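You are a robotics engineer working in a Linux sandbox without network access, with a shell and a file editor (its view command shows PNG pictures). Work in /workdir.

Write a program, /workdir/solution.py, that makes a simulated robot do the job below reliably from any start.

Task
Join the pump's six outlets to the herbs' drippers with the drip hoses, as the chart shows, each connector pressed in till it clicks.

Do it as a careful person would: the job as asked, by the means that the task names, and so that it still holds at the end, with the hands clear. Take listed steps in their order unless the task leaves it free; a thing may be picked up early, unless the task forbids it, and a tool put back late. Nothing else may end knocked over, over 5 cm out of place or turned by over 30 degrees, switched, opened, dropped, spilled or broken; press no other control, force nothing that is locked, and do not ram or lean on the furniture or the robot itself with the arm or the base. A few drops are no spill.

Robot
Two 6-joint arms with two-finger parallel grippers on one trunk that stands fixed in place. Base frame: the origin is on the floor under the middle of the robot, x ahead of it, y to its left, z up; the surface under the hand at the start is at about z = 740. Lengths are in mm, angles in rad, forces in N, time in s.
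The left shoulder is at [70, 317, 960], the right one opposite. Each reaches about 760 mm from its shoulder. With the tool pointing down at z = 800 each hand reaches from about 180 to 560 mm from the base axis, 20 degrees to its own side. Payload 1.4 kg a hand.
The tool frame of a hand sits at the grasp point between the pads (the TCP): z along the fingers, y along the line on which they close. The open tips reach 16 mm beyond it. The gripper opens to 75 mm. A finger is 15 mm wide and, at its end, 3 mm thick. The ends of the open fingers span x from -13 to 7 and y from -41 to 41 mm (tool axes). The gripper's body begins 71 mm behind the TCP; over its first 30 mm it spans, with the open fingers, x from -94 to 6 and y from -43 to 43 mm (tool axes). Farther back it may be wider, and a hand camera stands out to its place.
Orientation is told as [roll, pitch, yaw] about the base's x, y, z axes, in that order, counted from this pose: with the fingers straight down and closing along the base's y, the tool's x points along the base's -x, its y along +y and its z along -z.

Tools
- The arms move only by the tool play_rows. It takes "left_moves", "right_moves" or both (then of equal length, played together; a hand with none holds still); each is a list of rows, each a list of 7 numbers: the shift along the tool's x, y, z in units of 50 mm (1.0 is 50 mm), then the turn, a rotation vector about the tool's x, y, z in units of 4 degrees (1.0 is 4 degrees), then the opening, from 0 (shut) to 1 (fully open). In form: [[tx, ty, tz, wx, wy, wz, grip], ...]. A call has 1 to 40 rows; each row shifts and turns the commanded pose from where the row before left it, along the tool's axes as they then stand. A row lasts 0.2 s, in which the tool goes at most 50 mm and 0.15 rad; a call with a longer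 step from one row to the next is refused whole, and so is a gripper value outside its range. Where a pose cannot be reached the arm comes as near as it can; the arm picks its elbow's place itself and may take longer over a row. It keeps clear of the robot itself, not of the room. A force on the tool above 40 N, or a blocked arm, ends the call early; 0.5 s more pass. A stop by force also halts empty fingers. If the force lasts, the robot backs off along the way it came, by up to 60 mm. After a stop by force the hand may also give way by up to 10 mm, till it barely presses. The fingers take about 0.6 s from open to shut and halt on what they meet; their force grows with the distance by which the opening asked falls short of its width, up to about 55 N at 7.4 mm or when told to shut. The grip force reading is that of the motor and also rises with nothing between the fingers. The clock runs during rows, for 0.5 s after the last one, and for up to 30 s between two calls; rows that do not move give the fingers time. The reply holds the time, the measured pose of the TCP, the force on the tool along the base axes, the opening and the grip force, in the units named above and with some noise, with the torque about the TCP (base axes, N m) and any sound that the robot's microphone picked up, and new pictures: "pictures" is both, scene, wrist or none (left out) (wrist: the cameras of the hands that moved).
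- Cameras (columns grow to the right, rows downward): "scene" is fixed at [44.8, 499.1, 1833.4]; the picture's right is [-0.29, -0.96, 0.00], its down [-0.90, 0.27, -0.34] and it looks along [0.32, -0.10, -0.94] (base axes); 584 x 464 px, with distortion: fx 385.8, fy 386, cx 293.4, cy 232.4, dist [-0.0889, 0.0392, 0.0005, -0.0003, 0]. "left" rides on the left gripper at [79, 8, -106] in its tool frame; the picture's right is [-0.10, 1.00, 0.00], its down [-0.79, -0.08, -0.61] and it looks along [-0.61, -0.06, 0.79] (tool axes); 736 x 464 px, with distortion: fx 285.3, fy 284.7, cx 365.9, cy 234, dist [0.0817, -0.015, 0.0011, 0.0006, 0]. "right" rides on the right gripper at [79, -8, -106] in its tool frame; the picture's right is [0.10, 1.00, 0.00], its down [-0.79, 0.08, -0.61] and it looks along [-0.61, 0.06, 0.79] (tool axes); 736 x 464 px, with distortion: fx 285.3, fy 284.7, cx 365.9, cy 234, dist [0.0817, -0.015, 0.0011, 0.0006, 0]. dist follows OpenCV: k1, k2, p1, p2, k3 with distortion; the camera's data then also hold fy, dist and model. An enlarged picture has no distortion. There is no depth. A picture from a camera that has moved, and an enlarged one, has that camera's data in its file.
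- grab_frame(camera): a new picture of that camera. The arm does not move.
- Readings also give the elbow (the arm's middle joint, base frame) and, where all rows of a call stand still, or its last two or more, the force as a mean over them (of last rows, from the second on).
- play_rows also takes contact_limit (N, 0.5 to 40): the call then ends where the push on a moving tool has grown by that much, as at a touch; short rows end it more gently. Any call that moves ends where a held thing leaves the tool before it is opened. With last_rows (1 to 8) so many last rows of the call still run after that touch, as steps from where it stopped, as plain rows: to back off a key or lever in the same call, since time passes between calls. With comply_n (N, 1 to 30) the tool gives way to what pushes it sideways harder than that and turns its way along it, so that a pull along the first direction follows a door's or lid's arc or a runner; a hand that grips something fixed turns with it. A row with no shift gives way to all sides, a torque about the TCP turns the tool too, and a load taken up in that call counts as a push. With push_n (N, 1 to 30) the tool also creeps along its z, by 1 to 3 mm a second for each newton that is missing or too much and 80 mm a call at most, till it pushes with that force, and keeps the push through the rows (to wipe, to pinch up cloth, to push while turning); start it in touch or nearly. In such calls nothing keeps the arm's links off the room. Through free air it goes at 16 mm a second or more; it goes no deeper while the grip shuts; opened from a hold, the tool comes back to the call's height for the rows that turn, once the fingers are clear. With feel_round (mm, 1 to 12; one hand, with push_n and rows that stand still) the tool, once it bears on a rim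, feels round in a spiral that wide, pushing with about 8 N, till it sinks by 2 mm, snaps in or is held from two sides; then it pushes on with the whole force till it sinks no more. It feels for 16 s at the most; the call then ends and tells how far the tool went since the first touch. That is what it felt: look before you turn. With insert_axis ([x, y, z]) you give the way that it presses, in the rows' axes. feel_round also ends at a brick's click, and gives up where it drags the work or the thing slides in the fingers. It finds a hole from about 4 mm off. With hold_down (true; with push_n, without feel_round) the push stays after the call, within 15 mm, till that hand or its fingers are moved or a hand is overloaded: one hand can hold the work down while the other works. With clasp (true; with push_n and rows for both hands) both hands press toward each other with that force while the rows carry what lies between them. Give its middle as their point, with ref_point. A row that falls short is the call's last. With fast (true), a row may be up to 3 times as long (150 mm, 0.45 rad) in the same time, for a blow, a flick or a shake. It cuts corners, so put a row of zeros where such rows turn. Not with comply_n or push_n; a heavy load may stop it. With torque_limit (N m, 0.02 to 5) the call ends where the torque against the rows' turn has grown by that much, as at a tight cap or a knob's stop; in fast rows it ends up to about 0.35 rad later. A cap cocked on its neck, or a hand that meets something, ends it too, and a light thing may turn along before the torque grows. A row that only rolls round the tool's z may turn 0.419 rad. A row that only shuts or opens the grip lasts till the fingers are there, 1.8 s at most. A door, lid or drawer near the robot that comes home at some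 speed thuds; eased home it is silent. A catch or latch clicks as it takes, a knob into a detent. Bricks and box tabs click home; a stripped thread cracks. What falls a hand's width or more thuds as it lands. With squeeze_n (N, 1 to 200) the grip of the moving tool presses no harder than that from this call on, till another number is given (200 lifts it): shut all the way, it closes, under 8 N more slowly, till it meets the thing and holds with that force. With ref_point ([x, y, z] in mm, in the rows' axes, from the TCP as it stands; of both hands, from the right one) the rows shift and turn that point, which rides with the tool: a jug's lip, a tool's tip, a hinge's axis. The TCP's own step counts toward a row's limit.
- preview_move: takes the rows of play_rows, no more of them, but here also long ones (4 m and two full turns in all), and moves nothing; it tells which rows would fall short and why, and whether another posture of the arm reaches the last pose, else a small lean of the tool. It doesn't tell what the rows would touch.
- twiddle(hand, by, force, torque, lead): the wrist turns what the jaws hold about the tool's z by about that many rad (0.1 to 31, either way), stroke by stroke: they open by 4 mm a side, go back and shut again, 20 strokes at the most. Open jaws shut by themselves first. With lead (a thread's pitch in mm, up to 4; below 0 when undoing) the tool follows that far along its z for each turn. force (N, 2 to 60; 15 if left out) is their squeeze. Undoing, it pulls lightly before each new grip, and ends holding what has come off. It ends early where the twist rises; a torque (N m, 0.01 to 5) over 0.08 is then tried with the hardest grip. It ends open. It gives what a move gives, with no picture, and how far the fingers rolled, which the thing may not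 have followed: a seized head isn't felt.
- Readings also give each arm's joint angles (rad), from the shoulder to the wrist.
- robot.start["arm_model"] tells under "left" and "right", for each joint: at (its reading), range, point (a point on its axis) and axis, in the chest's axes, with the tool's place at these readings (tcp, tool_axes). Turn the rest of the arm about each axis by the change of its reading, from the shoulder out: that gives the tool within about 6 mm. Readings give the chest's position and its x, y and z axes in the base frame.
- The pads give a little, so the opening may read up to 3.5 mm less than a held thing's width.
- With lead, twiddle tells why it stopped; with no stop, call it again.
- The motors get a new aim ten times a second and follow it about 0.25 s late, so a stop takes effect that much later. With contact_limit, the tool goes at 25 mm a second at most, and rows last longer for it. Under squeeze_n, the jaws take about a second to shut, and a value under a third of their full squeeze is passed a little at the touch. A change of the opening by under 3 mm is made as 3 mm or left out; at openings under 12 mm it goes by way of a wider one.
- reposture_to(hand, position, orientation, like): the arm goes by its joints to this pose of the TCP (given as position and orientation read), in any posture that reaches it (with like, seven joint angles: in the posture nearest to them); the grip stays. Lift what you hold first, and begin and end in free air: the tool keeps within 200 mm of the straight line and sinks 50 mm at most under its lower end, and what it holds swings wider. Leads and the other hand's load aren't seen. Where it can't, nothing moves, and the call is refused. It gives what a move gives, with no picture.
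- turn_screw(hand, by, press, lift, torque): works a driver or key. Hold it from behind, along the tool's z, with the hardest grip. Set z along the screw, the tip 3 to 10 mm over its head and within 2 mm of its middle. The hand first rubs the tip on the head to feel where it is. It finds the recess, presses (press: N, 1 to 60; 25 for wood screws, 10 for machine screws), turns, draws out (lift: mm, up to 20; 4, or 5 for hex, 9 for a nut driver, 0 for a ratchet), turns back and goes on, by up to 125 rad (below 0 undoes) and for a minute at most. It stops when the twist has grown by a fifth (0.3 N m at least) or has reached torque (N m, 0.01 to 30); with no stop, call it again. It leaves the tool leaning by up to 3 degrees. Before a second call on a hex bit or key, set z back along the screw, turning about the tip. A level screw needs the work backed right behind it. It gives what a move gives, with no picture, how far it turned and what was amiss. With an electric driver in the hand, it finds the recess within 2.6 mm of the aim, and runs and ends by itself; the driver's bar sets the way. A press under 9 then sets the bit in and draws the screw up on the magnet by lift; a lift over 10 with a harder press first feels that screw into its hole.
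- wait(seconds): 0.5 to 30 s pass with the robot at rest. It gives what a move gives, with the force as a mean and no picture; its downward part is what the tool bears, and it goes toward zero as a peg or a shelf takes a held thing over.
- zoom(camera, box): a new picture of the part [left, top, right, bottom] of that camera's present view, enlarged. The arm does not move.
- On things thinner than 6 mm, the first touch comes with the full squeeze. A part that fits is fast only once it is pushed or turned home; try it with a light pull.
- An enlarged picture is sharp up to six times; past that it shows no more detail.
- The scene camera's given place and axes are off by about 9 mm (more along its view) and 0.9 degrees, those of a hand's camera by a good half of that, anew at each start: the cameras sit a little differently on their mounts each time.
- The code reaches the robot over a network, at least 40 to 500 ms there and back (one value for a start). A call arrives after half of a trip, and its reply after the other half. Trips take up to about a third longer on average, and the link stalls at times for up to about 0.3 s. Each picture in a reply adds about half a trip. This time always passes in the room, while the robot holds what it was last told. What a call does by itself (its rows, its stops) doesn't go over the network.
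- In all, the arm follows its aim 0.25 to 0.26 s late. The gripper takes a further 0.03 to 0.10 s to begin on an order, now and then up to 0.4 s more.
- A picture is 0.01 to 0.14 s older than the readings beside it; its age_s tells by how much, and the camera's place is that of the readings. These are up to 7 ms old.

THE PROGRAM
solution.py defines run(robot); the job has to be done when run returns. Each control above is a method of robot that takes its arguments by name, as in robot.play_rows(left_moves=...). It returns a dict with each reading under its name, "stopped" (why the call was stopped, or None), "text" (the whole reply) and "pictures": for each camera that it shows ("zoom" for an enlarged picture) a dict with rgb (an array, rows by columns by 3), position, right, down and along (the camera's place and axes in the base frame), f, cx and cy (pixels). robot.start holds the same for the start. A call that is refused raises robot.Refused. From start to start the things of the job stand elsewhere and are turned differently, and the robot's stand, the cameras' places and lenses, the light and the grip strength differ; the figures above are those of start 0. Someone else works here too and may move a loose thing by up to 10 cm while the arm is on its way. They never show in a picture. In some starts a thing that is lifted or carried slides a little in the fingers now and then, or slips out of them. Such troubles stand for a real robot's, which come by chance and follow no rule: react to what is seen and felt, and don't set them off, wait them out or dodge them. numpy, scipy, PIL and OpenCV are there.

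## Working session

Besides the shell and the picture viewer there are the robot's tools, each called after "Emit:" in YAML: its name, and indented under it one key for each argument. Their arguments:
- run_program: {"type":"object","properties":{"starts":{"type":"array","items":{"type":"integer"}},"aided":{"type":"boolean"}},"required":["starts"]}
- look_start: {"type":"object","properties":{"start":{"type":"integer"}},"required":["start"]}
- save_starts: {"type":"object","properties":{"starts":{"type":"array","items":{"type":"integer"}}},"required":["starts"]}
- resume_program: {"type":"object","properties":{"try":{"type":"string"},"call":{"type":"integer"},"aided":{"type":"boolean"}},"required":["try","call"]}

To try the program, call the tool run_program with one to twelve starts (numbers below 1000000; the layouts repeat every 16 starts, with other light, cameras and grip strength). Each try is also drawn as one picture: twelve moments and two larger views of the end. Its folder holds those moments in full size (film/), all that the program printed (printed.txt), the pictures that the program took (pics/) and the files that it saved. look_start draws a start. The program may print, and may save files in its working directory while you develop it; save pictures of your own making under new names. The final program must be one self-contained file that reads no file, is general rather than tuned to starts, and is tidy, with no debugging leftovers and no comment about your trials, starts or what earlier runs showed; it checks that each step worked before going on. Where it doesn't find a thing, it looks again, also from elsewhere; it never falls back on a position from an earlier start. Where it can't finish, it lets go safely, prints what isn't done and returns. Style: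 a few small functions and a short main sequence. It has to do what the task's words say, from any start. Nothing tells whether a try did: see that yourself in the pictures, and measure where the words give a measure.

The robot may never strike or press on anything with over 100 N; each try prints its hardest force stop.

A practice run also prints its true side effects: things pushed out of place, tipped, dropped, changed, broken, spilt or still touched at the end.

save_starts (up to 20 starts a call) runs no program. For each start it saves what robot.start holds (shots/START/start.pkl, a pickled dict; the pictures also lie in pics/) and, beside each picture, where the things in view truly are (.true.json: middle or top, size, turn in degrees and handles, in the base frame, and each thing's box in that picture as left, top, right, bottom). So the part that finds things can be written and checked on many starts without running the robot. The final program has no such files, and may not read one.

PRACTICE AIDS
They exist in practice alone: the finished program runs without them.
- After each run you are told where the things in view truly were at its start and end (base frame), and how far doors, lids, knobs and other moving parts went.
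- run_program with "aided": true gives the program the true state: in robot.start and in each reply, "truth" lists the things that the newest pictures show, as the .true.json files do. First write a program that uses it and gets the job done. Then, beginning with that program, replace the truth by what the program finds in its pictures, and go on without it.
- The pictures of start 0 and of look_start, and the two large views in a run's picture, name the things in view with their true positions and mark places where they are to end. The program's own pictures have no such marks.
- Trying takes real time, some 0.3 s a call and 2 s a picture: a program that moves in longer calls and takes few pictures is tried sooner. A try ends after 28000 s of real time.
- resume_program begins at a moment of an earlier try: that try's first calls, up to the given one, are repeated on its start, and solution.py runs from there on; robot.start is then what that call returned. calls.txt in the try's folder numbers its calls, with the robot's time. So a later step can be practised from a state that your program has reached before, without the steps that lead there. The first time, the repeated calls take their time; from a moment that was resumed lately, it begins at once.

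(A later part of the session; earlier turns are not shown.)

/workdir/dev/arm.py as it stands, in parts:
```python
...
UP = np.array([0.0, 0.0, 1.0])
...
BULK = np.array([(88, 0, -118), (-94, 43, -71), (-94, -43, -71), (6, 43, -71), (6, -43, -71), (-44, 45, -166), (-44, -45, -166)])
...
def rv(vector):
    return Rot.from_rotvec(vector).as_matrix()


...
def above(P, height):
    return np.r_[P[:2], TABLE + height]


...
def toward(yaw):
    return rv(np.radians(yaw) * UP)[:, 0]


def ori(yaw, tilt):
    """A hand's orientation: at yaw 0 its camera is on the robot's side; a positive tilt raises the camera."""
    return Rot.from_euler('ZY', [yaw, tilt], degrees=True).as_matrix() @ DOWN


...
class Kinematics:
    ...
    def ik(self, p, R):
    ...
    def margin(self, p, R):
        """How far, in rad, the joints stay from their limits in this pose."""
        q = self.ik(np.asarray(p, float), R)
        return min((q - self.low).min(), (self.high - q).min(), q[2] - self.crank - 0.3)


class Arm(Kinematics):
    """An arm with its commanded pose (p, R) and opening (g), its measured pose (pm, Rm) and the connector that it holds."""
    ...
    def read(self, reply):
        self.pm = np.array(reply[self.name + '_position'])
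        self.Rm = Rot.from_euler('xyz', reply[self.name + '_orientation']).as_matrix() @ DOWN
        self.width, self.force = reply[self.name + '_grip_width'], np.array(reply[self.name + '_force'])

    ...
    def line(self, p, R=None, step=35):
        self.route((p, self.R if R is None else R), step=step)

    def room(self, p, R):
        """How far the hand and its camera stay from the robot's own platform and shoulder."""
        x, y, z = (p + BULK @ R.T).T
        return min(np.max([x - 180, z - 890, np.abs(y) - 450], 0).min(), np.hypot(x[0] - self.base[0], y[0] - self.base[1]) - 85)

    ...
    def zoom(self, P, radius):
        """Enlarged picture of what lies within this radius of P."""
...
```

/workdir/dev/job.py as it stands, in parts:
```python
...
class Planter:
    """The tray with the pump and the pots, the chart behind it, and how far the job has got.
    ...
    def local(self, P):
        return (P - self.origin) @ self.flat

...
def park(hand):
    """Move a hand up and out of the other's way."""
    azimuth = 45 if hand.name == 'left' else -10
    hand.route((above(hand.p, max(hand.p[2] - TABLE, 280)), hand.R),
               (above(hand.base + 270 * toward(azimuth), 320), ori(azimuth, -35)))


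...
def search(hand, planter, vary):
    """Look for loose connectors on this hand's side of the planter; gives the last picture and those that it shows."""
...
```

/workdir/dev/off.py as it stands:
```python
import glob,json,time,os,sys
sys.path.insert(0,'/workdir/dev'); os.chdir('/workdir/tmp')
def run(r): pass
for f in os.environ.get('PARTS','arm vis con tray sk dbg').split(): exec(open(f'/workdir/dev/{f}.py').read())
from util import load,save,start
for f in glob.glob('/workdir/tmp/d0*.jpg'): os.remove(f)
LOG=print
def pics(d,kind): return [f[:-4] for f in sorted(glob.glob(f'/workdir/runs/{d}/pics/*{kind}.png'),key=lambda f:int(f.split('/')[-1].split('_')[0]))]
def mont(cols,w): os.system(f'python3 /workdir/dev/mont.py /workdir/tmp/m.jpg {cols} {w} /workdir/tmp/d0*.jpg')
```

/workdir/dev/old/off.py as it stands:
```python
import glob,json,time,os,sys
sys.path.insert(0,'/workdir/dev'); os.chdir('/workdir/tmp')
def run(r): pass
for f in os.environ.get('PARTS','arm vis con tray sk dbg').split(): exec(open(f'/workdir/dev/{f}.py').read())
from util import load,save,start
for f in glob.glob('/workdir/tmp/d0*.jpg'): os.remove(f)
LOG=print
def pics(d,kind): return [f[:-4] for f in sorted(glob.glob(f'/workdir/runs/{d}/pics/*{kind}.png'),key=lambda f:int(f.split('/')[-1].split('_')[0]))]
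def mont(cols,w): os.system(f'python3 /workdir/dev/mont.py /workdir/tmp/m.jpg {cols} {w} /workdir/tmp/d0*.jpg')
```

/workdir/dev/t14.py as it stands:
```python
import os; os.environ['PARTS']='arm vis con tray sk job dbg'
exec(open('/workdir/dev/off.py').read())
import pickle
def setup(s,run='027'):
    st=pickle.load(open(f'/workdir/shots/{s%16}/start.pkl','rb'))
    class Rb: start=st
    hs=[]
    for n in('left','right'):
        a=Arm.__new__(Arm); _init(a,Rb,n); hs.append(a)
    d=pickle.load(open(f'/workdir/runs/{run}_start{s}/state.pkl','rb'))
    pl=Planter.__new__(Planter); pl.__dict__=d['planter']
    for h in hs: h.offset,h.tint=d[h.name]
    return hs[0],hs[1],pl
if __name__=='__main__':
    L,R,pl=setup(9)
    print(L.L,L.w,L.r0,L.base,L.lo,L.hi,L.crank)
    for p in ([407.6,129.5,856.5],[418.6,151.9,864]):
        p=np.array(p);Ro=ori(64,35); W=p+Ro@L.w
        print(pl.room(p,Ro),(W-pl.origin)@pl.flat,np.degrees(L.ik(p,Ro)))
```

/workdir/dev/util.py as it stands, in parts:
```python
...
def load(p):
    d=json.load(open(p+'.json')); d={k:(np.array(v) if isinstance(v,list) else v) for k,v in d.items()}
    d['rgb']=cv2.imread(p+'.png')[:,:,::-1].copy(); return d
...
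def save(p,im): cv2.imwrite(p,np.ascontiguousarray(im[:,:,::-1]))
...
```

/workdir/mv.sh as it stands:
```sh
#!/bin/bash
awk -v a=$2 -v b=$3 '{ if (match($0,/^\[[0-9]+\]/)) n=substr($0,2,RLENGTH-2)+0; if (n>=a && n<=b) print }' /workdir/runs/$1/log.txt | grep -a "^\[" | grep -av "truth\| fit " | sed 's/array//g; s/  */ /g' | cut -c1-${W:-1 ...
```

View /workdir/tmp/m.jpg

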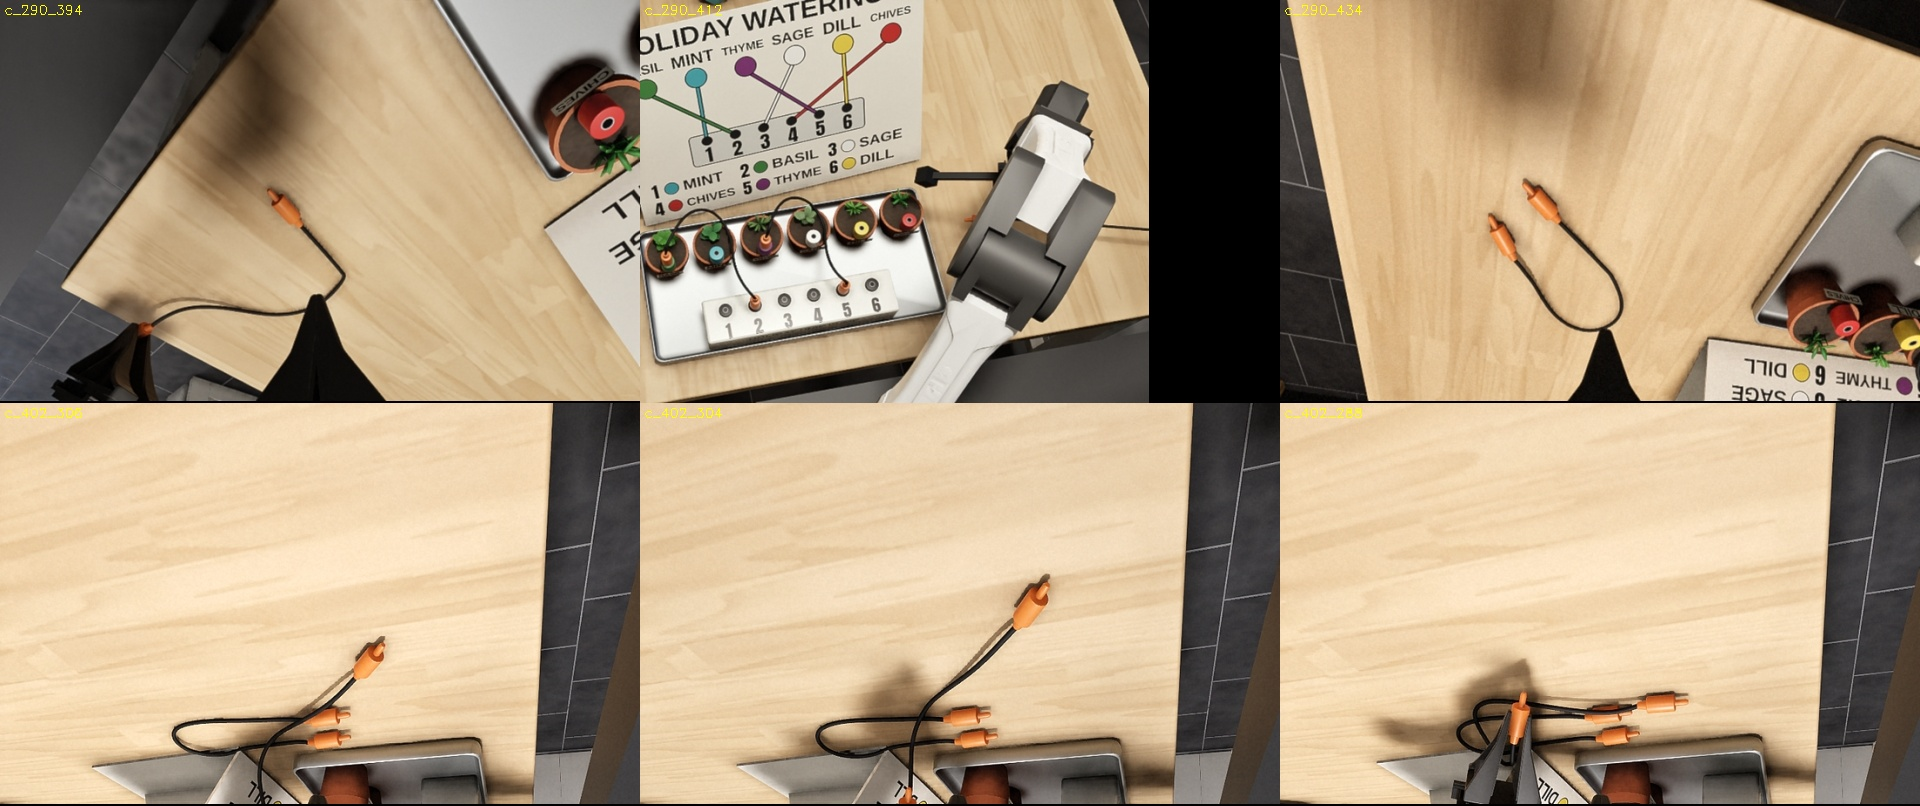

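```bash
cd /workdir; cat > dev/t60.py <<'EOF'
exec(open('/workdir/dev/t14.py').read().split("if __name__")[0])
import re
def chain(h,q):
    slopes=np.array([q[1], q[1]+q[2]-h.crank, q[1]+q[2]+q[3]]); az=rv(UP*h.sign*q[0])
    pts=[h.base+az@[h.shoulder,0,0]]
    for s,l in zip(slopes,h.links): pts.append(pts[-1]+az@[np.sin(s)*l,0,np.cos(s)*l])
    return np.array(pts)
for run,s,p in (('055',498,(412.1,67.7,865)),('055',546,(442.5,-21,795)),('056',354,(427.5,-21.3,795)),('056',499,(495.9,-16.5,795.5)),('056',514,(442.5,-21.5,865)),('057',402,(403.8,71.2,865))):
    L,R,pl=setup(s,run); print(run,s,'corner',pl.corner.round(),'origin',pl.origin.round(),L.links)
    for yaw,tilt in ((25,35),(45,35),(65,35),(25,20)):
        c=chain(L,L.ik(np.array(p,float),ori(yaw,tilt)))
        print('  ',yaw,tilt,round(L.margin(np.array(p,float),ori(yaw,tilt)),2),round(pl.room(np.array(p,float),ori(yaw,tilt))),pl.local(c[1:]).round().tolist())
EOF
python3 dev/t60.py; grep -aE '^\[?(303|304|305)' runs/057_start402/calls.txt | cut -c1-300 | head; W=200 ./mv.sh 057_start402 301 306 | cut -c1-220; W=200 ./mv.sh 056_start354 140 148 | cut -c1-220
```

```text
055 498 corner [ 187. -247.    0.] origin [303. 330. 740.] [np.float64(264.03986441444795), np.float64(252.20477790874622), np.float64(74.04615838756045)]
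   25 35 -0.41 10 [[22.0, -128.0, 262.0], [257.0, -211.0, 302.0], [227.0, -200.0, 235.0]]
   45 35 0.11 26 [[-9.0, -103.0, 361.0], [227.0, -171.0, 306.0], [205.0, -165.0, 236.0]]
   65 35 0.51 19 [[-48.0, -85.0, 412.0], [176.0, -142.0, 310.0], [167.0, -140.0, 236.0]]
   25 20 0.04 46 [[-14.0, -128.0, 356.0], [219.0, -223.0, 338.0], [203.0, -216.0, 266.0]]
055 546 corner [ 199. -244.    0.] origin [304. 330. 740.] [np.float64(264.03986441444795), np.float64(252.20477790874622), np.float64(74.04615838756045)]
   25 35 -0.3 14 [[10.0, -163.0, 226.0], [235.0, -277.0, 233.0], [209.0, -264.0, 164.0]]
   45 35 -0.3 -2 [[15.0, -153.0, 229.0], [244.0, -258.0, 238.0], [229.0, -251.0, 166.0]]
   65 35 0.49 14 [[-12.0, -136.0, 344.0], [199.0, -229.0, 240.0], [198.0, -229.0, 166.0]]
   25 20 -0.3 16 [[3.0, -175.0, 244.0], [221.0, -299.0, 266.0], [208.0, -291.0, 194.0]]
056 354 corner [ 185. -240.    0.] origin [303. 330. 740.] [np.float64(264.03986441444795), np.float64(252.20477790874622), np.float64(74.04615838756045)]
   25 35 -0.3 18 [[10.0, -166.0, 227.0], [233.0, -282.0, 233.0], [208.0, -269.0, 165.0]]
   45 35 0.0 16 [[11.0, -154.0, 268.0], [237.0, -261.0, 238.0], [223.0, -254.0, 166.0]]
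   65 35 0.48 18 [[-19.0, -136.0, 358.0], [184.0, -228.0, 240.0], [185.0, -228.0, 166.0]]
   25 20 -0.3 20 [[2.0, -178.0, 244.0], [219.0, -305.0, 267.0], [206.0, -297.0, 195.0]]
056 499 corner [ 202. -218.    0.] origin [347. 291. 740.] [np.float64(264.0159464880863), np.float64(252.1702797714274), np.float64(74.05017636319586)]
   25 35 -0.3 9 [[-34.0, -110.0, 226.0], [190.0, -226.0, 232.0], [163.0, -212.0, 164.0]]
   45 35 -0.3 0 [[-29.0, -100.0, 228.0], [200.0, -207.0, 236.0], [182.0, -199.0, 165.0]]
   65 35 -0.06 -17 [[-29.0, -94.0, 261.0], [200.0, -197.0, 240.0], [198.0, -196.0, 166.0]]
   25 20 -0.3 11 [[-40.0, -121.0, 242.0], [178.0, -246.0, 263.0], [164.0, -238.0, 191.0]]
056 514 corner [ 189. -237.    0.] origin [302. 330. 740.] [np.float64(264.03986441444795), np.float64(252.20477790874622), np.float64(74.04615838756045)]
   25 35 -0.34 18 [[12.0, -161.0, 258.0], [236.0, -271.0, 295.0], [210.0, -259.0, 226.0]]
   45 35 -0.3 53 [[16.0, -151.0, 264.0], [243.0, -252.0, 306.0], [228.0, -245.0, 233.0]]
   65 35 0.44 18 [[-22.0, -130.0, 370.0], [204.0, -226.0, 310.0], [204.0, -226.0, 236.0]]
   25 20 -0.3 48 [[3.0, -172.0, 276.0], [219.0, -291.0, 330.0], [206.0, -284.0, 258.0]]
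057 402 corner [ 186. -241.    0.] origin [303. 331. 740.] [np.float64(264.03986441444795), np.float64(252.20477790874622), np.float64(74.04615838756045)]
   25 35 -0.31 18 [[18.0, -127.0, 288.0], [256.0, -208.0, 302.0], [225.0, -198.0, 236.0]]
   45 35 0.15 30 [[-15.0, -102.0, 371.0], [220.0, -167.0, 306.0], [198.0, -161.0, 236.0]]
   65 35 0.53 19 [[-53.0, -84.0, 418.0], [168.0, -138.0, 310.0], [160.0, -136.0, 236.0]]
   25 20 0.09 55 [[-21.0, -126.0, 368.0], [212.0, -219.0, 338.0], [196.0, -213.0, 266.0]]
303 552.1 s play_rows
304 552.7 s zoom
305 555.3 s play_rows
[301] L t 550.0 2 cmd [391.3 -28.3 855. ] err [-0.7 0.9 -1.6] [ 0.2 0.1 -0. ] F [ 1.4 0.4 -0.6] w 12.6 
[302] seen (([ 259.16, -130.67, 734.08]), ([-0.76, -0.65, 0.02])) 0.0 []
[303] L t 552.1 2 cmd [401.8 -5.6 865. ] err [ 0.4 0.9 -0.9] [0.2 0.1 0.1] F [-2.8 1.5 -0.1] w 12.6 
[304] seen (([284.49, -99.23, 732.04]), ([-0.63, -0.77, 0.03])) 0.00077732804 []
[305] L t 555.3 6 cmd [403.8 71.2 865. ] err [-0.1 -2.9 2.7] [-0.4 -0.2 -0. ] F [-2.2 0.1 0.9] w 12.6 ['the left forearm leant on something, up to 8 N']
[306] seen (([311.6 , -45.34, 729.74]), ([-0.65, -0.76, 0.02])) 0.0 [(94, 0)]
[141] L t 230.5 2 cmd [413.2 -41.8 855. ] err [ 0.7 -0.6 0.5] [-0.1 -0.1 0.2] F [-5.1 2.2 0.1] w 12.9 
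[142] seen (([306.29, 18.35, 731.78]), ([-0.9 , 0.43, -0.01])) 0.0 [(220, 0)]
[143] L t 232.4 2 cmd [427.5 -21.3 865. ] err [ 0.1 -0. 0. ] [-0.2 -0. 0.2] F [-4.3 1.2 -0.3] w 12.9 
[144] seen (([303.52, 15.61, 731.68]), ([-0.99, 0.1 , -0. ])) 0.0 [(201, 0), (220, 0)]
[145] L t 234.6 3 cmd [427.5 -21.3 830. ] err [ 0.3 -0.2 1.7] [-0.1 -0.2 0.2] F [-6.2 1.6 1.1] w 12.9 
[146] seen (([304.71, 20.41, 730.94]), ([-1. , 0.04, -0. ])) 6.2751005e-06 [(202, 0), (222, 0)]
[147] L t 236.9 3 cmd [427.5 -21.3 795. ] err [ 0.2 -1.1 0.7] [-0. -0.3 0.1] F [ 0.1 -0.4 1.7] w 12.9 ['the left forearm leant on something, up to 5 N']
[148] seen (([306.34, 25.5 , 729.98]), ([-1. , 0.05, -0. ])) 2.4316014e-05 [(203, 0), (224, 0)]
```

```bash
cd /workdir; cat > tmp/lean.py <<'EOF'


def run(robot):
    right, left = Arm(robot, 'right'), Arm(robot, 'left')
    right.other, left.other = left, right
    park(right); left.g = 0
    left.line(np.array([330, 100, 1050.]), ori(0, -20))
    for k, (p, yaw) in enumerate((((403.8, 71.2, 865), 65), ((403.8, 71.2, 865), 45), ((427.5, -21.3, 795), 65), ((442.5, -21.5, 865), 65))):
        left.line(np.array([380, -50, 900.]), ori(yaw, 35))
        left.line(np.array(p, float), ori(yaw, 35), step=15)
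        r = robot.wait(seconds=1)
        print(k, r['text'][:300].replace('\n', ' | '), r['left_joint angles'])
        from PIL import Image
        Image.fromarray(robot.zoom(camera='scene', box=[250, 60, 480, 260])['pictures']['zoom']['rgb']).save(f'z{k}.png')
        Image.fromarray(robot.grab_frame(camera='left')['pictures']['left']['rgb']).save(f'l{k}.png')
EOF
cp solution.py tmp/keep.py; cat dev/arm.py dev/vis.py dev/con.py dev/tray.py dev/sk.py dev/job.py dev/dbg.py tmp/lean.py > solution.py; cat dev/dbg.py | head -70
```

```text
# ---- development hooks
import time as _time
np.set_printoptions(precision=2, suppress=True, linewidth=200)
SCENE = []
_N = [0, None, None]
_LOG = open('log.txt', 'w')
def LOG(*a): print(f'[{_N[0]}]', *a, file=_LOG, flush=True)
def DRAW(v, face, axis, o=None):
    if _N[1] is not v: _N[1], _N[2] = v, np.uint8(v.rgb).copy()
    im = _N[2]; u = unit(np.cross(axis, face - v.pos)); w = np.cross(axis, u); A = np.linspace(0, 2 * np.pi, 30)
    for part in SHAPE:
        for a, r in part[[0, -1]]: cv2.polylines(im, [np.int32(v.project(face + a * axis + r * (np.outer(np.cos(A), u) + np.outer(np.sin(A), w))) * 16)], True, (0, 255, 0), 1, cv2.LINE_AA, 4)
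        for sg in (1, -1): cv2.polylines(im, [np.int32(v.project([face + a * axis + sg * r * u for a, r in part]) * 16)], False, (0, 255, 0), 1, cv2.LINE_AA, 4)
    if o is not None:
        for p, d in zip(v.project(v.pos + o[0]), o[1]): cv2.circle(im, tuple(map(int, p.round())), 1, (0, 128, 255) if d else (255, 255, 255), -1)
    cv2.imwrite(f'd{_N[0]:04d}.jpg', im[:, :, ::-1])
def RING(v, P, up, r=3.3, col=(0, 255, 255)):
    if _N[1] is not v: _N[1], _N[2] = v, np.uint8(v.rgb).copy()
    u = unit(np.cross(up, P - v.pos)); w = np.cross(up, u); A = np.linspace(0, 2 * np.pi, 30)
    cv2.polylines(_N[2], [np.int32(v.project(P + r * (np.outer(np.cos(A), u) + np.outer(np.sin(A), w))) * 16)], True, col, 1, cv2.LINE_AA, 4)
    cv2.imwrite(f'd{_N[0]:04d}.jpg', _N[2][:, :, ::-1])
def szoom(robot, P, half=60):
    if not SCENE: SCENE.append(robot.start['pictures'].get('scene') or robot.grab_frame(camera='scene')['pictures']['scene'])
    c = View(SCENE[0]); u, v = c.project(P); h = half * c.f[0] / np.linalg.norm(P - c.pos)
    try: return robot.zoom(camera='scene', box=[int(max(0, u - h * 1.25)), int(max(0, v - h)), int(min(584, u + h * 1.25)), int(min(464, v + h))])
    except robot.Refused as e: print('szoom', e)
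def SCN(robot): szoom(robot, np.array([370, 180, 850]), 260)
def WHAT():
    import sys
    return sys.exc_info()[1]
def WHERE():
    import traceback, sys
    return '>'.join(f.name for f in traceback.extract_tb(sys.exc_info()[2])[1:])
def STATE(left, right, planter):
    import pickle
    pickle.dump(dict(left=(left.offset, left.tint), right=(right.offset, right.tint), planter=planter.__dict__), open('state.pkl', 'wb'))
class Spy:
    def __init__(s, robot): s._r = robot; s.start = robot.start; s.Refused = robot.Refused; s.arms = {}
    def __getattr__(s, name):
        def call(**kw):
            r = getattr(s._r, name)(**kw); _N[0] += 1
            if name == 'play_rows':
                for n in ('left', 'right'):
                    if n + '_moves' in kw and n in s.arms:
                        a = s.arms[n]; a.read(r)
                        extra = [l for l in r['text'].split('\n') if not l.startswith(('left_', 'right_', 'chest', 'time', 'left joints', 'right joints', 'head pan', 'stops so far')) and l != r['stopped']]
                        LOG(n[0].upper(), 't', r['time'], len(kw[n + '_moves']), 'cmd', a.p.round(1), 'err', (a.pm - a.p).round(1), np.degrees(rlog(a.Rm @ a.R.T)).round(1), 'F', a.force, 'w', a.width, (r['stopped'] or '')[:150], extra or '')
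            elif r.get('truth'):
                tt = [(t['centre'], t.get('tilt', 0)) for t in r['truth'] if t['centre'][2] > 755 and 'connector' in t['name']]
                if tt: LOG('   truth', tt)
            return r
        return call
_init = Arm.__init__
def _init2(s, robot, name): _init(s, robot, name); robot.arms[name] = s
Arm.__init__ = _init2
_run = run
def run(robot):
    np.random.seed(1)
    try: _run(Spy(robot))
    except Exception:
        import traceback; LOG(traceback.format_exc()); print(traceback.format_exc().split("\n")[-2][-100:])
```

Emit:
run_program:
  starts: [402]
  aided: true

```text
start 402: the program crashed; ended at 0 s after 0 calls; force stops 0; side effects: none; picture: runs/058_start402/film.png
truly, at the start (base frame, mm): drip hose middle [377.0, -65.0, 742.0]; hose connector middle [282.0, -78.0, 747.0], turned 83.0 degrees; hose connector middle [285.0, -38.0, 747.0], turned -92.0 degrees; drip hose middle [299.0, 645.0, 742.0]; hose connector middle [316.0, 739.0, 747.0], turned -25.0 degrees; hose connector middle [354.0, 724.0, 747.0], turned 160.0 degrees; drip hose middle [430.0, 663.0, 742.0]; hose connector middle [410.0, 756.0, 747.0], turned -2.0 degrees; hose connector middle [450.0, 756.0, 747.0], turned -178.0 degrees; drip hose middle [506.0, 684.0, 742.0]; hose connector middle [483.0, 777.0, 747.0], turned 0.0 degrees; hose connector middle [523.0, 778.0, 747.0], turned -176.0 degrees; drip hose middle [470.0, 62.0, 744.0]; hose connector middle [377.0, 46.0, 747.0], turned -70.0 degrees; hose connector middle [376.0, 85.0, 747.0], turned 94.0 degrees; drip hose middle [454.0, -164.0, 742.0]
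truly, at the end (base frame, mm): drip hose middle [377.0, -65.0, 742.0]; hose connector middle [282.0, -78.0, 747.0], turned 83.0 degrees; hose connector middle [285.0, -38.0, 747.0], turned -92.0 degrees; drip hose middle [299.0, 645.0, 742.0]; hose connector middle [316.0, 739.0, 747.0], turned -25.0 degrees; hose connector middle [354.0, 724.0, 747.0], turned 160.0 degrees; drip hose middle [430.0, 663.0, 742.0]; hose connector middle [410.0, 756.0, 747.0], turned -2.0 degrees; hose connector middle [450.0, 756.0, 747.0], turned -178.0 degrees; drip hose middle [506.0, 684.0, 742.0]; hose connector middle [483.0, 777.0, 747.0], turned 0.0 degrees; hose connector middle [523.0, 778.0, 747.0], turned -176.0 degrees; drip hose middle [470.0, 62.0, 744.0]; hose connector middle [377.0, 46.0, 747.0], turned -70.0 degrees; hose connector middle [376.0, 85.0, 747.0], turned 94.0 degrees; drip hose middle [454.0, -164.0, 742.0]
Traceback (most recent call last):
  File "solution.py", line 1724, in run
    right, left = Arm(robot, 'right'), Arm(robot, 'left')
                  ~~~^^^^^^^^^^^^^^^^
  File "solution.py", line 1713, in _init2
    def _init2(s, robot, name): _init(s, robot, name); robot.arms[name] = s
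                                                       ~~~~~~~~~~^^^^^^
TypeError: 'function' object does not support item assignment
```

```bash
cd /workdir; cat dev/arm.py dev/vis.py dev/con.py dev/tray.py dev/sk.py dev/job.py tmp/lean.py dev/dbg.py > solution.py
```

```text
(no output)
```

Emit:
run_program:
  starts: [402]
  aided: true

```text
start 402: the program ran to its end; ended at 41 s after 22 calls; force stops 0; side effects: none; picture: runs/059_start402/film.png
truly, at the start (base frame, mm): drip hose middle [377.0, -65.0, 742.0]; hose connector middle [282.0, -78.0, 747.0], turned 83.0 degrees; hose connector middle [285.0, -38.0, 747.0], turned -92.0 degrees; drip hose middle [299.0, 645.0, 742.0]; hose connector middle [316.0, 739.0, 747.0], turned -25.0 degrees; hose connector middle [354.0, 724.0, 747.0], turned 160.0 degrees; drip hose middle [430.0, 663.0, 742.0]; hose connector middle [410.0, 756.0, 747.0], turned -2.0 degrees; hose connector middle [450.0, 756.0, 747.0], turned -178.0 degrees; drip hose middle [506.0, 684.0, 742.0]; hose connector middle [483.0, 777.0, 747.0], turned 0.0 degrees; hose connector middle [523.0, 778.0, 747.0], turned -176.0 degrees; drip hose middle [470.0, 62.0, 744.0]; hose connector middle [377.0, 46.0, 747.0], turned -70.0 degrees; hose connector middle [376.0, 85.0, 747.0], turned 94.0 degrees; drip hose middle [454.0, -164.0, 742.0]
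truly, at the end (base frame, mm): drip hose middle [377.0, -65.0, 742.0]; hose connector middle [282.0, -78.0, 747.0], turned 83.0 degrees; hose connector middle [285.0, -38.0, 747.0], turned -92.0 degrees; drip hose middle [299.0, 645.0, 742.0]; hose connector middle [316.0, 739.0, 747.0], turned -25.0 degrees; hose connector middle [354.0, 724.0, 747.0], turned 160.0 degrees; drip hose middle [430.0, 663.0, 742.0]; hose connector middle [410.0, 756.0, 747.0], turned -2.0 degrees; hose connector middle [450.0, 756.0, 747.0], turned -178.0 degrees; drip hose middle [506.0, 684.0, 742.0]; hose connector middle [483.0, 777.0, 747.0], turned 0.0 degrees; hose connector middle [523.0, 778.0, 747.0], turned -176.0 degrees; drip hose middle [478.0, 61.0, 744.0]; hose connector middle [377.0, 45.0, 747.0], turned 91.0 degrees; hose connector middle [393.0, 87.0, 747.0], turned -92.0 degrees; drip hose middle [454.0, -164.0, 742.0]
0 time: 15.6 | left_position: [401.0, 72.7, 866.8] | left_orientation: [-0.003, 0.609, 1.133] | left_force: [-0.1, 0.3, 0.4] | left_mean force: [0.25, 0.08, 0.4] | left_wrist_torque: [0.0, 0.0, 0.02] | left_grip_width: 0.0 | left_finger_force: 39.9 | left_joint angles: [0.267, 0.709, 0.0, 1.55, 0.997, 0.97, 1.365] | le [0.267, 0.709, 0.0, 1.55, 0.997, 0.97, 1.365]
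1 time: 23.8 | left_position: [403.4, 71.6, 865.6] | left_orientation: [0.007, 0.614, 0.796] | left_force: [0.4, -1.7, 1.2] | left_mean force: [1.4, -0.96, 0.3] | left_wrist_torque: [0.03, 0.03, 0.0] | left_grip_width: 0.0 | left_finger_force: 40.5 | left_joint angles: [0.3, 0.962, 0.0, 1.108, 1.389, 1.037, 1.005] | le [0.3, 0.962, 0.0, 1.108, 1.389, 1.037, 1.005]
2 time: 32.0 | left_position: [427.1, -21.8, 796.0] | left_orientation: [-0.005, 0.606, 1.133] | left_force: [-1.7, 0.3, 0.9] | left_mean force: [-2.18, 0.28, 0.73] | left_wrist_torque: [0.03, -0.02, 0.0] | left_grip_width: 0.0 | left_finger_force: 40.1 | left_joint angles: [0.449, 1.014, 0.0, 1.285, 0.831, 0.965, 1. [0.449, 1.014, 0.0, 1.285, 0.831, 0.965, 1.587]
3 time: 39.6 | left_position: [441.4, -20.1, 864.1] | left_orientation: [-0.002, 0.605, 1.136] | left_force: [-2.8, 1.4, -0.1] | left_mean force: [-2.84, 0.84, 0.16] | left_wrist_torque: [-0.01, 0.01, 0.04] | left_grip_width: 0.0 | left_finger_force: 39.9 | left_joint angles: [0.433, 0.958, 0.0, 1.101, 1.082, 0.965,  [0.433, 0.958, 0.0, 1.101, 1.082, 0.965, 1.569]
```

```bash
cd /workdir; cut -c1-220 runs/059_start402/log.txt; python3 -c "
from PIL import Image
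im=Image.new('RGB',(1920,760))
for k in range(4):
    im.paste(Image.open(f'runs/059_start402/z{k}.png').resize((480,420)),(480*k,0)); im.paste(Image.open(f'runs/059_start402/l{k}.png').resize((480,302)),(480*k,430))
im.save('tmp/m.jpg')"
```

```text
[1] R t 3.4 13 cmd [ 326.  -347.1 1060. ] err [-0.7  2.8  0.1] [-0.1  0.1 -0.3] F [1.7 0.2 2.3] w 75.0  
[2] L t 7.2 14 cmd [ 330.  100. 1050.] err [ 0.8 -1.1 -1.5] [-0.3 -0.1 -0.1] F [-2.   1.9 -2.7] w 0.0  
[3] L t 10.7 13 cmd [380. -50. 900.] err [-0.1  2.3 -0.2] [ 0.2 -0.3 -0.2] F [-1.   1.8  0.9] w 0.0  
[4] L t 13.6 9 cmd [403.8  71.2 865. ] err [-2.8  1.5  1.9] [-0.  -0.3  0.1] F [-0.1  0.1  0.8] w 0.0  
[8] L t 19.0 4 cmd [380. -50. 900.] err [ 0.8 -1.3  1.5] [-0.1  0.2  0.4] F [-4.7  2.4 -0.1] w 0.0  
[9] L t 21.9 9 cmd [403.8  71.2 865. ] err [-0.3  0.4  0.7] [0.1 0.3 0.3] F [ 0.5 -1.7  1. ] w 0.0  ['the left forearm leant on something, up to 14 N']
[13] L t 27.5 4 cmd [380. -50. 900.] err [ 2.5 -0.2  0.4] [ 0.   0.1 -0.1] F [-1.7  0.6  1.6] w 0.0  
[14] L t 30.0 8 cmd [427.5 -21.3 795. ] err [-0.6 -0.7  1. ] [ 0.2 -0.3 -0. ] F [-3.9 -0.1  0.9] w 0.0  
[18] L t 35.5 4 cmd [380. -50. 900.] err [ 1.7  0.5 -1.7] [-0.   0.  -0.1] F [ 4.3 -1.7 -0.4] w 0.0  
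[19] L t 37.6 6 cmd [442.5 -21.5 865. ] err [-1.2  1.4 -1. ] [ 0.3 -0.2  0.2] F [-3.7  1.4  0.7] w 0.0  
```

View /workdir/tmp/m.jpg

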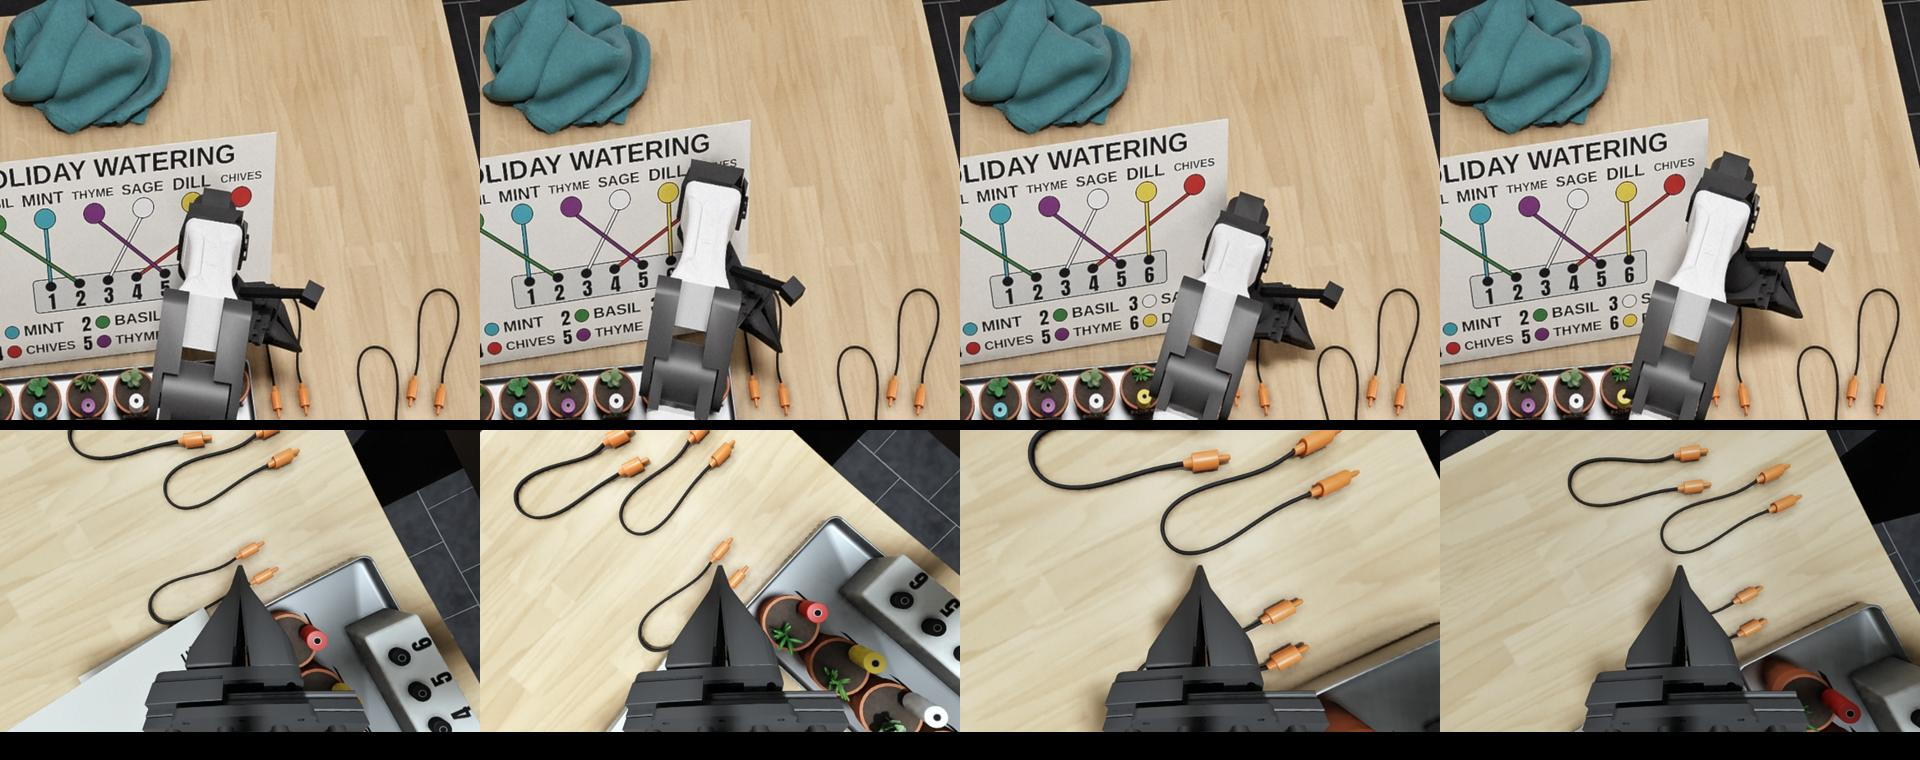

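```bash
cd /workdir; ls shots/2 shots/2/pics; python3 - <<'EOF'
import json,glob
for f in glob.glob('/workdir/shots/2/pics/*.true.json'):
    d=json.load(open(f))
    for t in (d if isinstance(d,list) else d.get('things',d)):
        if 'hose' not in str(t)[:60]: print(f[-22:],str(t)[:300])
EOF
grep -n -A28 '^def read_chart' dev/tray.py; grep -n -A25 '^def chart_corner' dev/tray.py
```

```text
shots/2:
pics
start.pkl

shots/2/pics:
000_left.json
000_left.png
000_left.true.json
000_right.json
000_right.png
000_right.true.json
000_scene.json
000_scene.png
000_scene.true.json
125:def read_chart(view, p, R, drippers):
126-    """Pairs (outlet, dripper) from the left pot to the right one; none where the chart is not clear."""
127-    def hue(rgb): return (rgb - rgb.mean(1, keepdims=True)) / (rgb.max(1, keepdims=True) + 10)
128-    score, dots = legend_dots(view, p, R)
129-    unlike = np.linalg.norm(hue(drippers)[:, None] - hue(dots), axis=2)
130-    pots, outlets = linear_sum_assignment(unlike)
131-    LOG('chart', score, unlike[pots, outlets], outlets)  #D
132-    return list(zip(outlets, pots + 6)) if score > 0.12 and unlike[pots, outlets].max() < 0.25 else []
133-
134-
135-def chart_corner(view, P, R, reach):
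136-    """Where near P the chart's right front corner stands on the table; None if it does not show."""
137-    span = np.arange(-reach - 20, reach + 21)
138-    rgb = view.sample(plane(P, R[:, 0], R[:, 1], span, span), outside=128) + 1
139-    tinge, lit = (rgb[..., 0] - rgb[..., 2]) / np.sqrt(rgb[..., 0]), rgb[..., 0] > 0.14 * np.percentile(rgb[..., 0], 75)
140-    grey = np.float32(lit * np.clip(4 - 5 * tinge / max(np.median(tinge[:reach, :reach]), 1), 0, 1))
141-    corner = np.full((41, 41), -1 / 800, np.float32)
142-    corner[:10], corner[10:20, 20:], corner[20:, 20:] = 0, -1 / 300, 1 / 441
143-    place, score = summit(cv2.matchTemplate(grey, corner, cv2.TM_CCORR))
144-    LOG('corner', P, place, score); RING(view, P + R @ place, UP)  #D
145-    return P + R @ place if score > 0.6 else None
135:def chart_corner(view, P, R, reach):
136-    """Where near P the chart's right front corner stands on the table; None if it does not show."""
137-    span = np.arange(-reach - 20, reach + 21)
138-    rgb = view.sample(plane(P, R[:, 0], R[:, 1], span, span), outside=128) + 1
139-    tinge, lit = (rgb[..., 0] - rgb[..., 2]) / np.sqrt(rgb[..., 0]), rgb[..., 0] > 0.14 * np.percentile(rgb[..., 0], 75)
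140-    grey = np.float32(lit * np.clip(4 - 5 * tinge / max(np.median(tinge[:reach, :reach]), 1), 0, 1))
141-    corner = np.full((41, 41), -1 / 800, np.float32)
142-    corner[:10], corner[10:20, 20:], corner[20:, 20:] = 0, -1 / 300, 1 / 441
143-    place, score = summit(cv2.matchTemplate(grey, corner, cv2.TM_CCORR))
144-    LOG('corner', P, place, score); RING(view, P + R @ place, UP)  #D
145-    return P + R @ place if score > 0.6 else None
```

```bash
cd /workdir; cat > dev/t61.py <<'EOF'
exec(open('/workdir/dev/t14.py').read().split("if __name__")[0])
import re,glob
def room2(self,p,R,sh=100):
    back, left, height = self.local(p + BULK @ R.T).T
    pots = np.maximum(np.abs(left) - 205, height - np.interp(back, [-110, -20, 60, 150, 230], [0, 90, 110, 110, 0]))
    back, left = back - min(self.corner[0], 180) + sh*(BULK[:,2]<-150), left - self.corner[1]
    chart = np.maximum(np.abs(left - 205) - 205, height - np.interp(back, [-30, 160, 370], [0, 255, 255]))
    return min(pots.min(), chart.min())
def room3(self,p,R):
    return min(room0(self,p,R),room2(self,p,R))
room0=Planter.room
tot=0
for d in sorted(glob.glob('/workdir/runs/05[47]_start*')+glob.glob('/workdir/runs/052_start*')+glob.glob('/workdir/runs/051_start*')):
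    run,s=re.search(r'(\d+)_start(\d+)',d).groups(); s=int(s)
    try: L,R,pl=setup(s,run); txt=open(d+'/log.txt',errors='ignore').read()
    except Exception as e: continue
    out=[]
    for m in re.finditer(r'landing \(\(\[([^\]]*)\]\), (\d+)\)',txt):
        spot=np.array([float(x) for x in m[1].split(',')]); yaw=int(m[2])
        ps=[(above(spot + drag * toward(yaw), height), ori(yaw, 35)) for drag, height in ((45, 120), (120, 105), (145, 115), (170, 125))]
        out.append((yaw,round(min(room0(pl,*q) for q in ps)),round(min(room3(pl,*q) for q in ps))))
    print(run,s,s%16,pl.corner.round(),'leant',txt.count('leant'),out[:8])
EOF
python3 dev/t61.py 2>&1 | cut -c1-230
```

```text
051 227 3 [ 199. -219.    0.] leant 4 []
051 242 2 [ 189. -238.    0.] leant 0 []
051 256 0 [ 190. -251.    0.] leant 0 []
051 257 1 [ 140. -241.    0.] leant 0 []
051 258 2 [ 187. -241.    0.] leant 10 []
051 259 3 [ 202. -220.    0.] leant 0 []
051 260 4 [ 180. -265.    0.] leant 0 []
051 264 8 [ 188. -257.    0.] leant 0 []
051 268 12 [ 196. -202.    0.] leant 0 []
051 269 13 [ 220. -202.    0.] leant 0 []
051 274 2 [ 188. -236.    0.] leant 25 []
051 275 3 [ 204. -225.    0.] leant 0 []
052 290 2 [ 197. -237.    0.] leant 0 []
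052 291 3 [ 218. -212.    0.] leant 0 []
052 306 2 [ 189. -243.    0.] leant 0 []
052 307 3 [ 217. -213.    0.] leant 0 []
052 322 2 [ 182. -245.    0.] leant 0 []
052 323 3 [ 225. -210.    0.] leant 0 []
052 338 2 [ 191. -246.    0.] leant 0 []
052 339 3 [ 227. -209.    0.] leant 0 []
052 354 2 [ 189. -236.    0.] leant 2 []
052 355 3 [ 232. -200.    0.] leant 0 []
052 370 2 [ 201. -232.    0.] leant 0 []
052 371 3 [ 227. -207.    0.] leant 0 []
054 400 0 [ 188. -244.    0.] leant 0 []
054 401 1 [ 145. -236.    0.] leant 0 []
054 402 2 [ 181. -246.    0.] leant 0 []
054 403 3 [ 224. -211.    0.] leant 0 []
054 404 4 [ 177. -265.    0.] leant 0 []
054 406 6 [ 201. -225.    0.] leant 0 []
054 407 7 [ 184. -126.    0.] leant 0 []
054 409 9 [ 197. -204.    0.] leant 0 []
054 410 10 [ 172. -179.    0.] leant 0 []
054 411 11 [ 171. -244.    0.] leant 0 []
054 414 14 [ 186. -197.    0.] leant 0 []
054 415 15 [ 190. -284.    0.] leant 0 []
057 290 2 [ 184. -242.    0.] leant 0 []
057 291 3 [ 194. -224.    0.] leant 0 []
057 354 2 [ 186. -241.    0.] leant 0 []
057 355 3 [ 207. -216.    0.] leant 0 []
057 370 2 [ 188. -235.    0.] leant 0 []
057 371 3 [ 202. -221.    0.] leant 0 []
057 402 2 [ 186. -241.    0.] leant 3 []
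057 403 3 [ 202. -223.    0.] leant 0 []
057 499 3 [ 203. -218.    0.] leant 0 []
057 514 2 [ 189. -238.    0.] leant 0 []
057 530 2 [ 191. -240.    0.] leant 0 []
057 531 3 [ 200. -221.    0.] leant 0 []
```

```bash
cd /workdir; grep -a -m2 landing runs/054_start411/log.txt; sed -i 's|r.landing \\(\\(\\\[(\[^\\\]\]\*)\\\]\\), (\\d+)\\).|r"landing \\([a-z]*\\(\\[([^\\]]*)\\]\\), (\\d+)\\)"|' dev/t61.py; grep -n finditer dev/t61.py; python3 dev/t61.py 2>&1 | cut -c1-200 | grep -E '^05[47]'
```

```text
[108] landing (array([ 332.49, -157.61,  740.  ]), 55) False
[234] landing (array([ 347.49, -157.61,  740.  ]), 55) False
18:    for m in re.finditer(r"landing \([a-z]*\(\[([^\]]*)\]\), (\d+)\)",txt):
054 400 0 [ 188. -244.    0.] leant 0 [(55, 20, 1), (55, 20, 1), (55, 20, 1), (65, 19, 19), (65, 19, 19), (65, 19, 19), (65, 19, 19), (65, 19, 19)]
054 401 1 [ 145. -236.    0.] leant 0 [(65, 19, 19), (65, 19, 19), (65, 19, 19), (65, 19, 19), (65, 19, 19), (65, 19, 19)]
054 402 2 [ 181. -246.    0.] leant 0 [(55, 26, 16), (55, 27, 16), (65, 19, 19), (65, 19, 12), (55, 26, 16), (55, 26, 16), (55, 26, 16), (55, 26, 16)]
054 403 3 [ 224. -211.    0.] leant 0 [(55, 27, 27), (55, 27, 27), (65, 19, 19), (55, 19, 19), (65, 19, 19), (65, 19, 19), (55, 27, 27), (65, 19, 19)]
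054 404 4 [ 177. -265.    0.] leant 0 [(55, 19, -4), (55, 26, 6), (55, 26, 6), (65, 19, 19), (55, 26, 6), (55, 19, -4)]
054 406 6 [ 201. -225.    0.] leant 0 [(55, 33, 1), (55, 16, -18), (55, 33, 1), (55, 33, 1), (55, 33, 1), (55, 33, 1)]
054 407 7 [ 184. -126.    0.] leant 0 [(55, 72, 72), (55, 91, 78), (55, 91, 78), (55, 72, 72), (55, 72, 72), (55, 91, 78)]
054 409 9 [ 197. -204.    0.] leant 0 [(55, 53, 37), (55, 54, 23), (55, 54, 23), (55, 53, 37), (55, 53, 37), (55, 53, 37)]
054 410 10 [ 172. -179.    0.] leant 0 [(55, 23, 23), (55, 23, 23), (55, 23, 23), (55, 23, 23), (55, 23, 23), (65, 19, 19), (55, 23, 23)]
054 411 11 [ 171. -244.    0.] leant 0 [(55, 28, 28), (55, 39, 31), (55, 27, 27), (55, 27, 27), (55, 28, 28), (55, 28, 28)]
054 414 14 [ 186. -197.    0.] leant 0 [(55, 29, 29), (55, 23, 23), (55, 43, 43), (55, 43, 43), (55, 43, 43), (55, 29, 29)]
054 415 15 [ 190. -284.    0.] leant 0 [(55, 19, -8), (65, 19, -10), (65, 19, 10), (55, 19, -8), (55, 19, -8), (65, 19, 10), (65, 19, 19)]
057 290 2 [ 184. -242.    0.] leant 0 [(55, 33, 23), (55, 33, 23), (65, 19, 19)]
057 291 3 [ 194. -224.    0.] leant 0 [(55, 28, 28), (55, 28, 28), (55, 28, 28)]
057 354 2 [ 186. -241.    0.] leant 0 [(55, 34, 24), (55, 34, 24), (55, 34, 24)]
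057 355 3 [ 207. -216.    0.] leant 0 [(55, 27, 27), (55, 27, 27), (55, 27, 27)]
057 370 2 [ 188. -235.    0.] leant 0 [(55, 38, 28), (55, 38, 28), (65, 19, 19), (55, 38, 28)]
057 371 3 [ 202. -221.    0.] leant 0 [(55, 27, 27), (55, 27, 27), (55, 27, 27)]
057 402 2 [ 186. -241.    0.] leant 3 [(55, 32, 21), (55, 32, 21), (65, 19, 19), (55, 32, 21)]
057 403 3 [ 202. -223.    0.] leant 0 [(55, 27, 27), (55, 27, 27), (55, 27, 27)]
057 499 3 [ 203. -218.    0.] leant 0 [(55, 27, 27), (55, 27, 27), (55, 27, 27)]
057 514 2 [ 189. -238.    0.] leant 0 [(55, 35, 24), (55, 35, 24), (55, 34, 24)]
057 530 2 [ 191. -240.    0.] leant 0 [(55, 34, 24), (55, 34, 24), (55, 34, 24)]
057 531 3 [ 200. -221.    0.] leant 0 [(65, 19, 19), (65, 19, 19), (55, 19, 19)]
```

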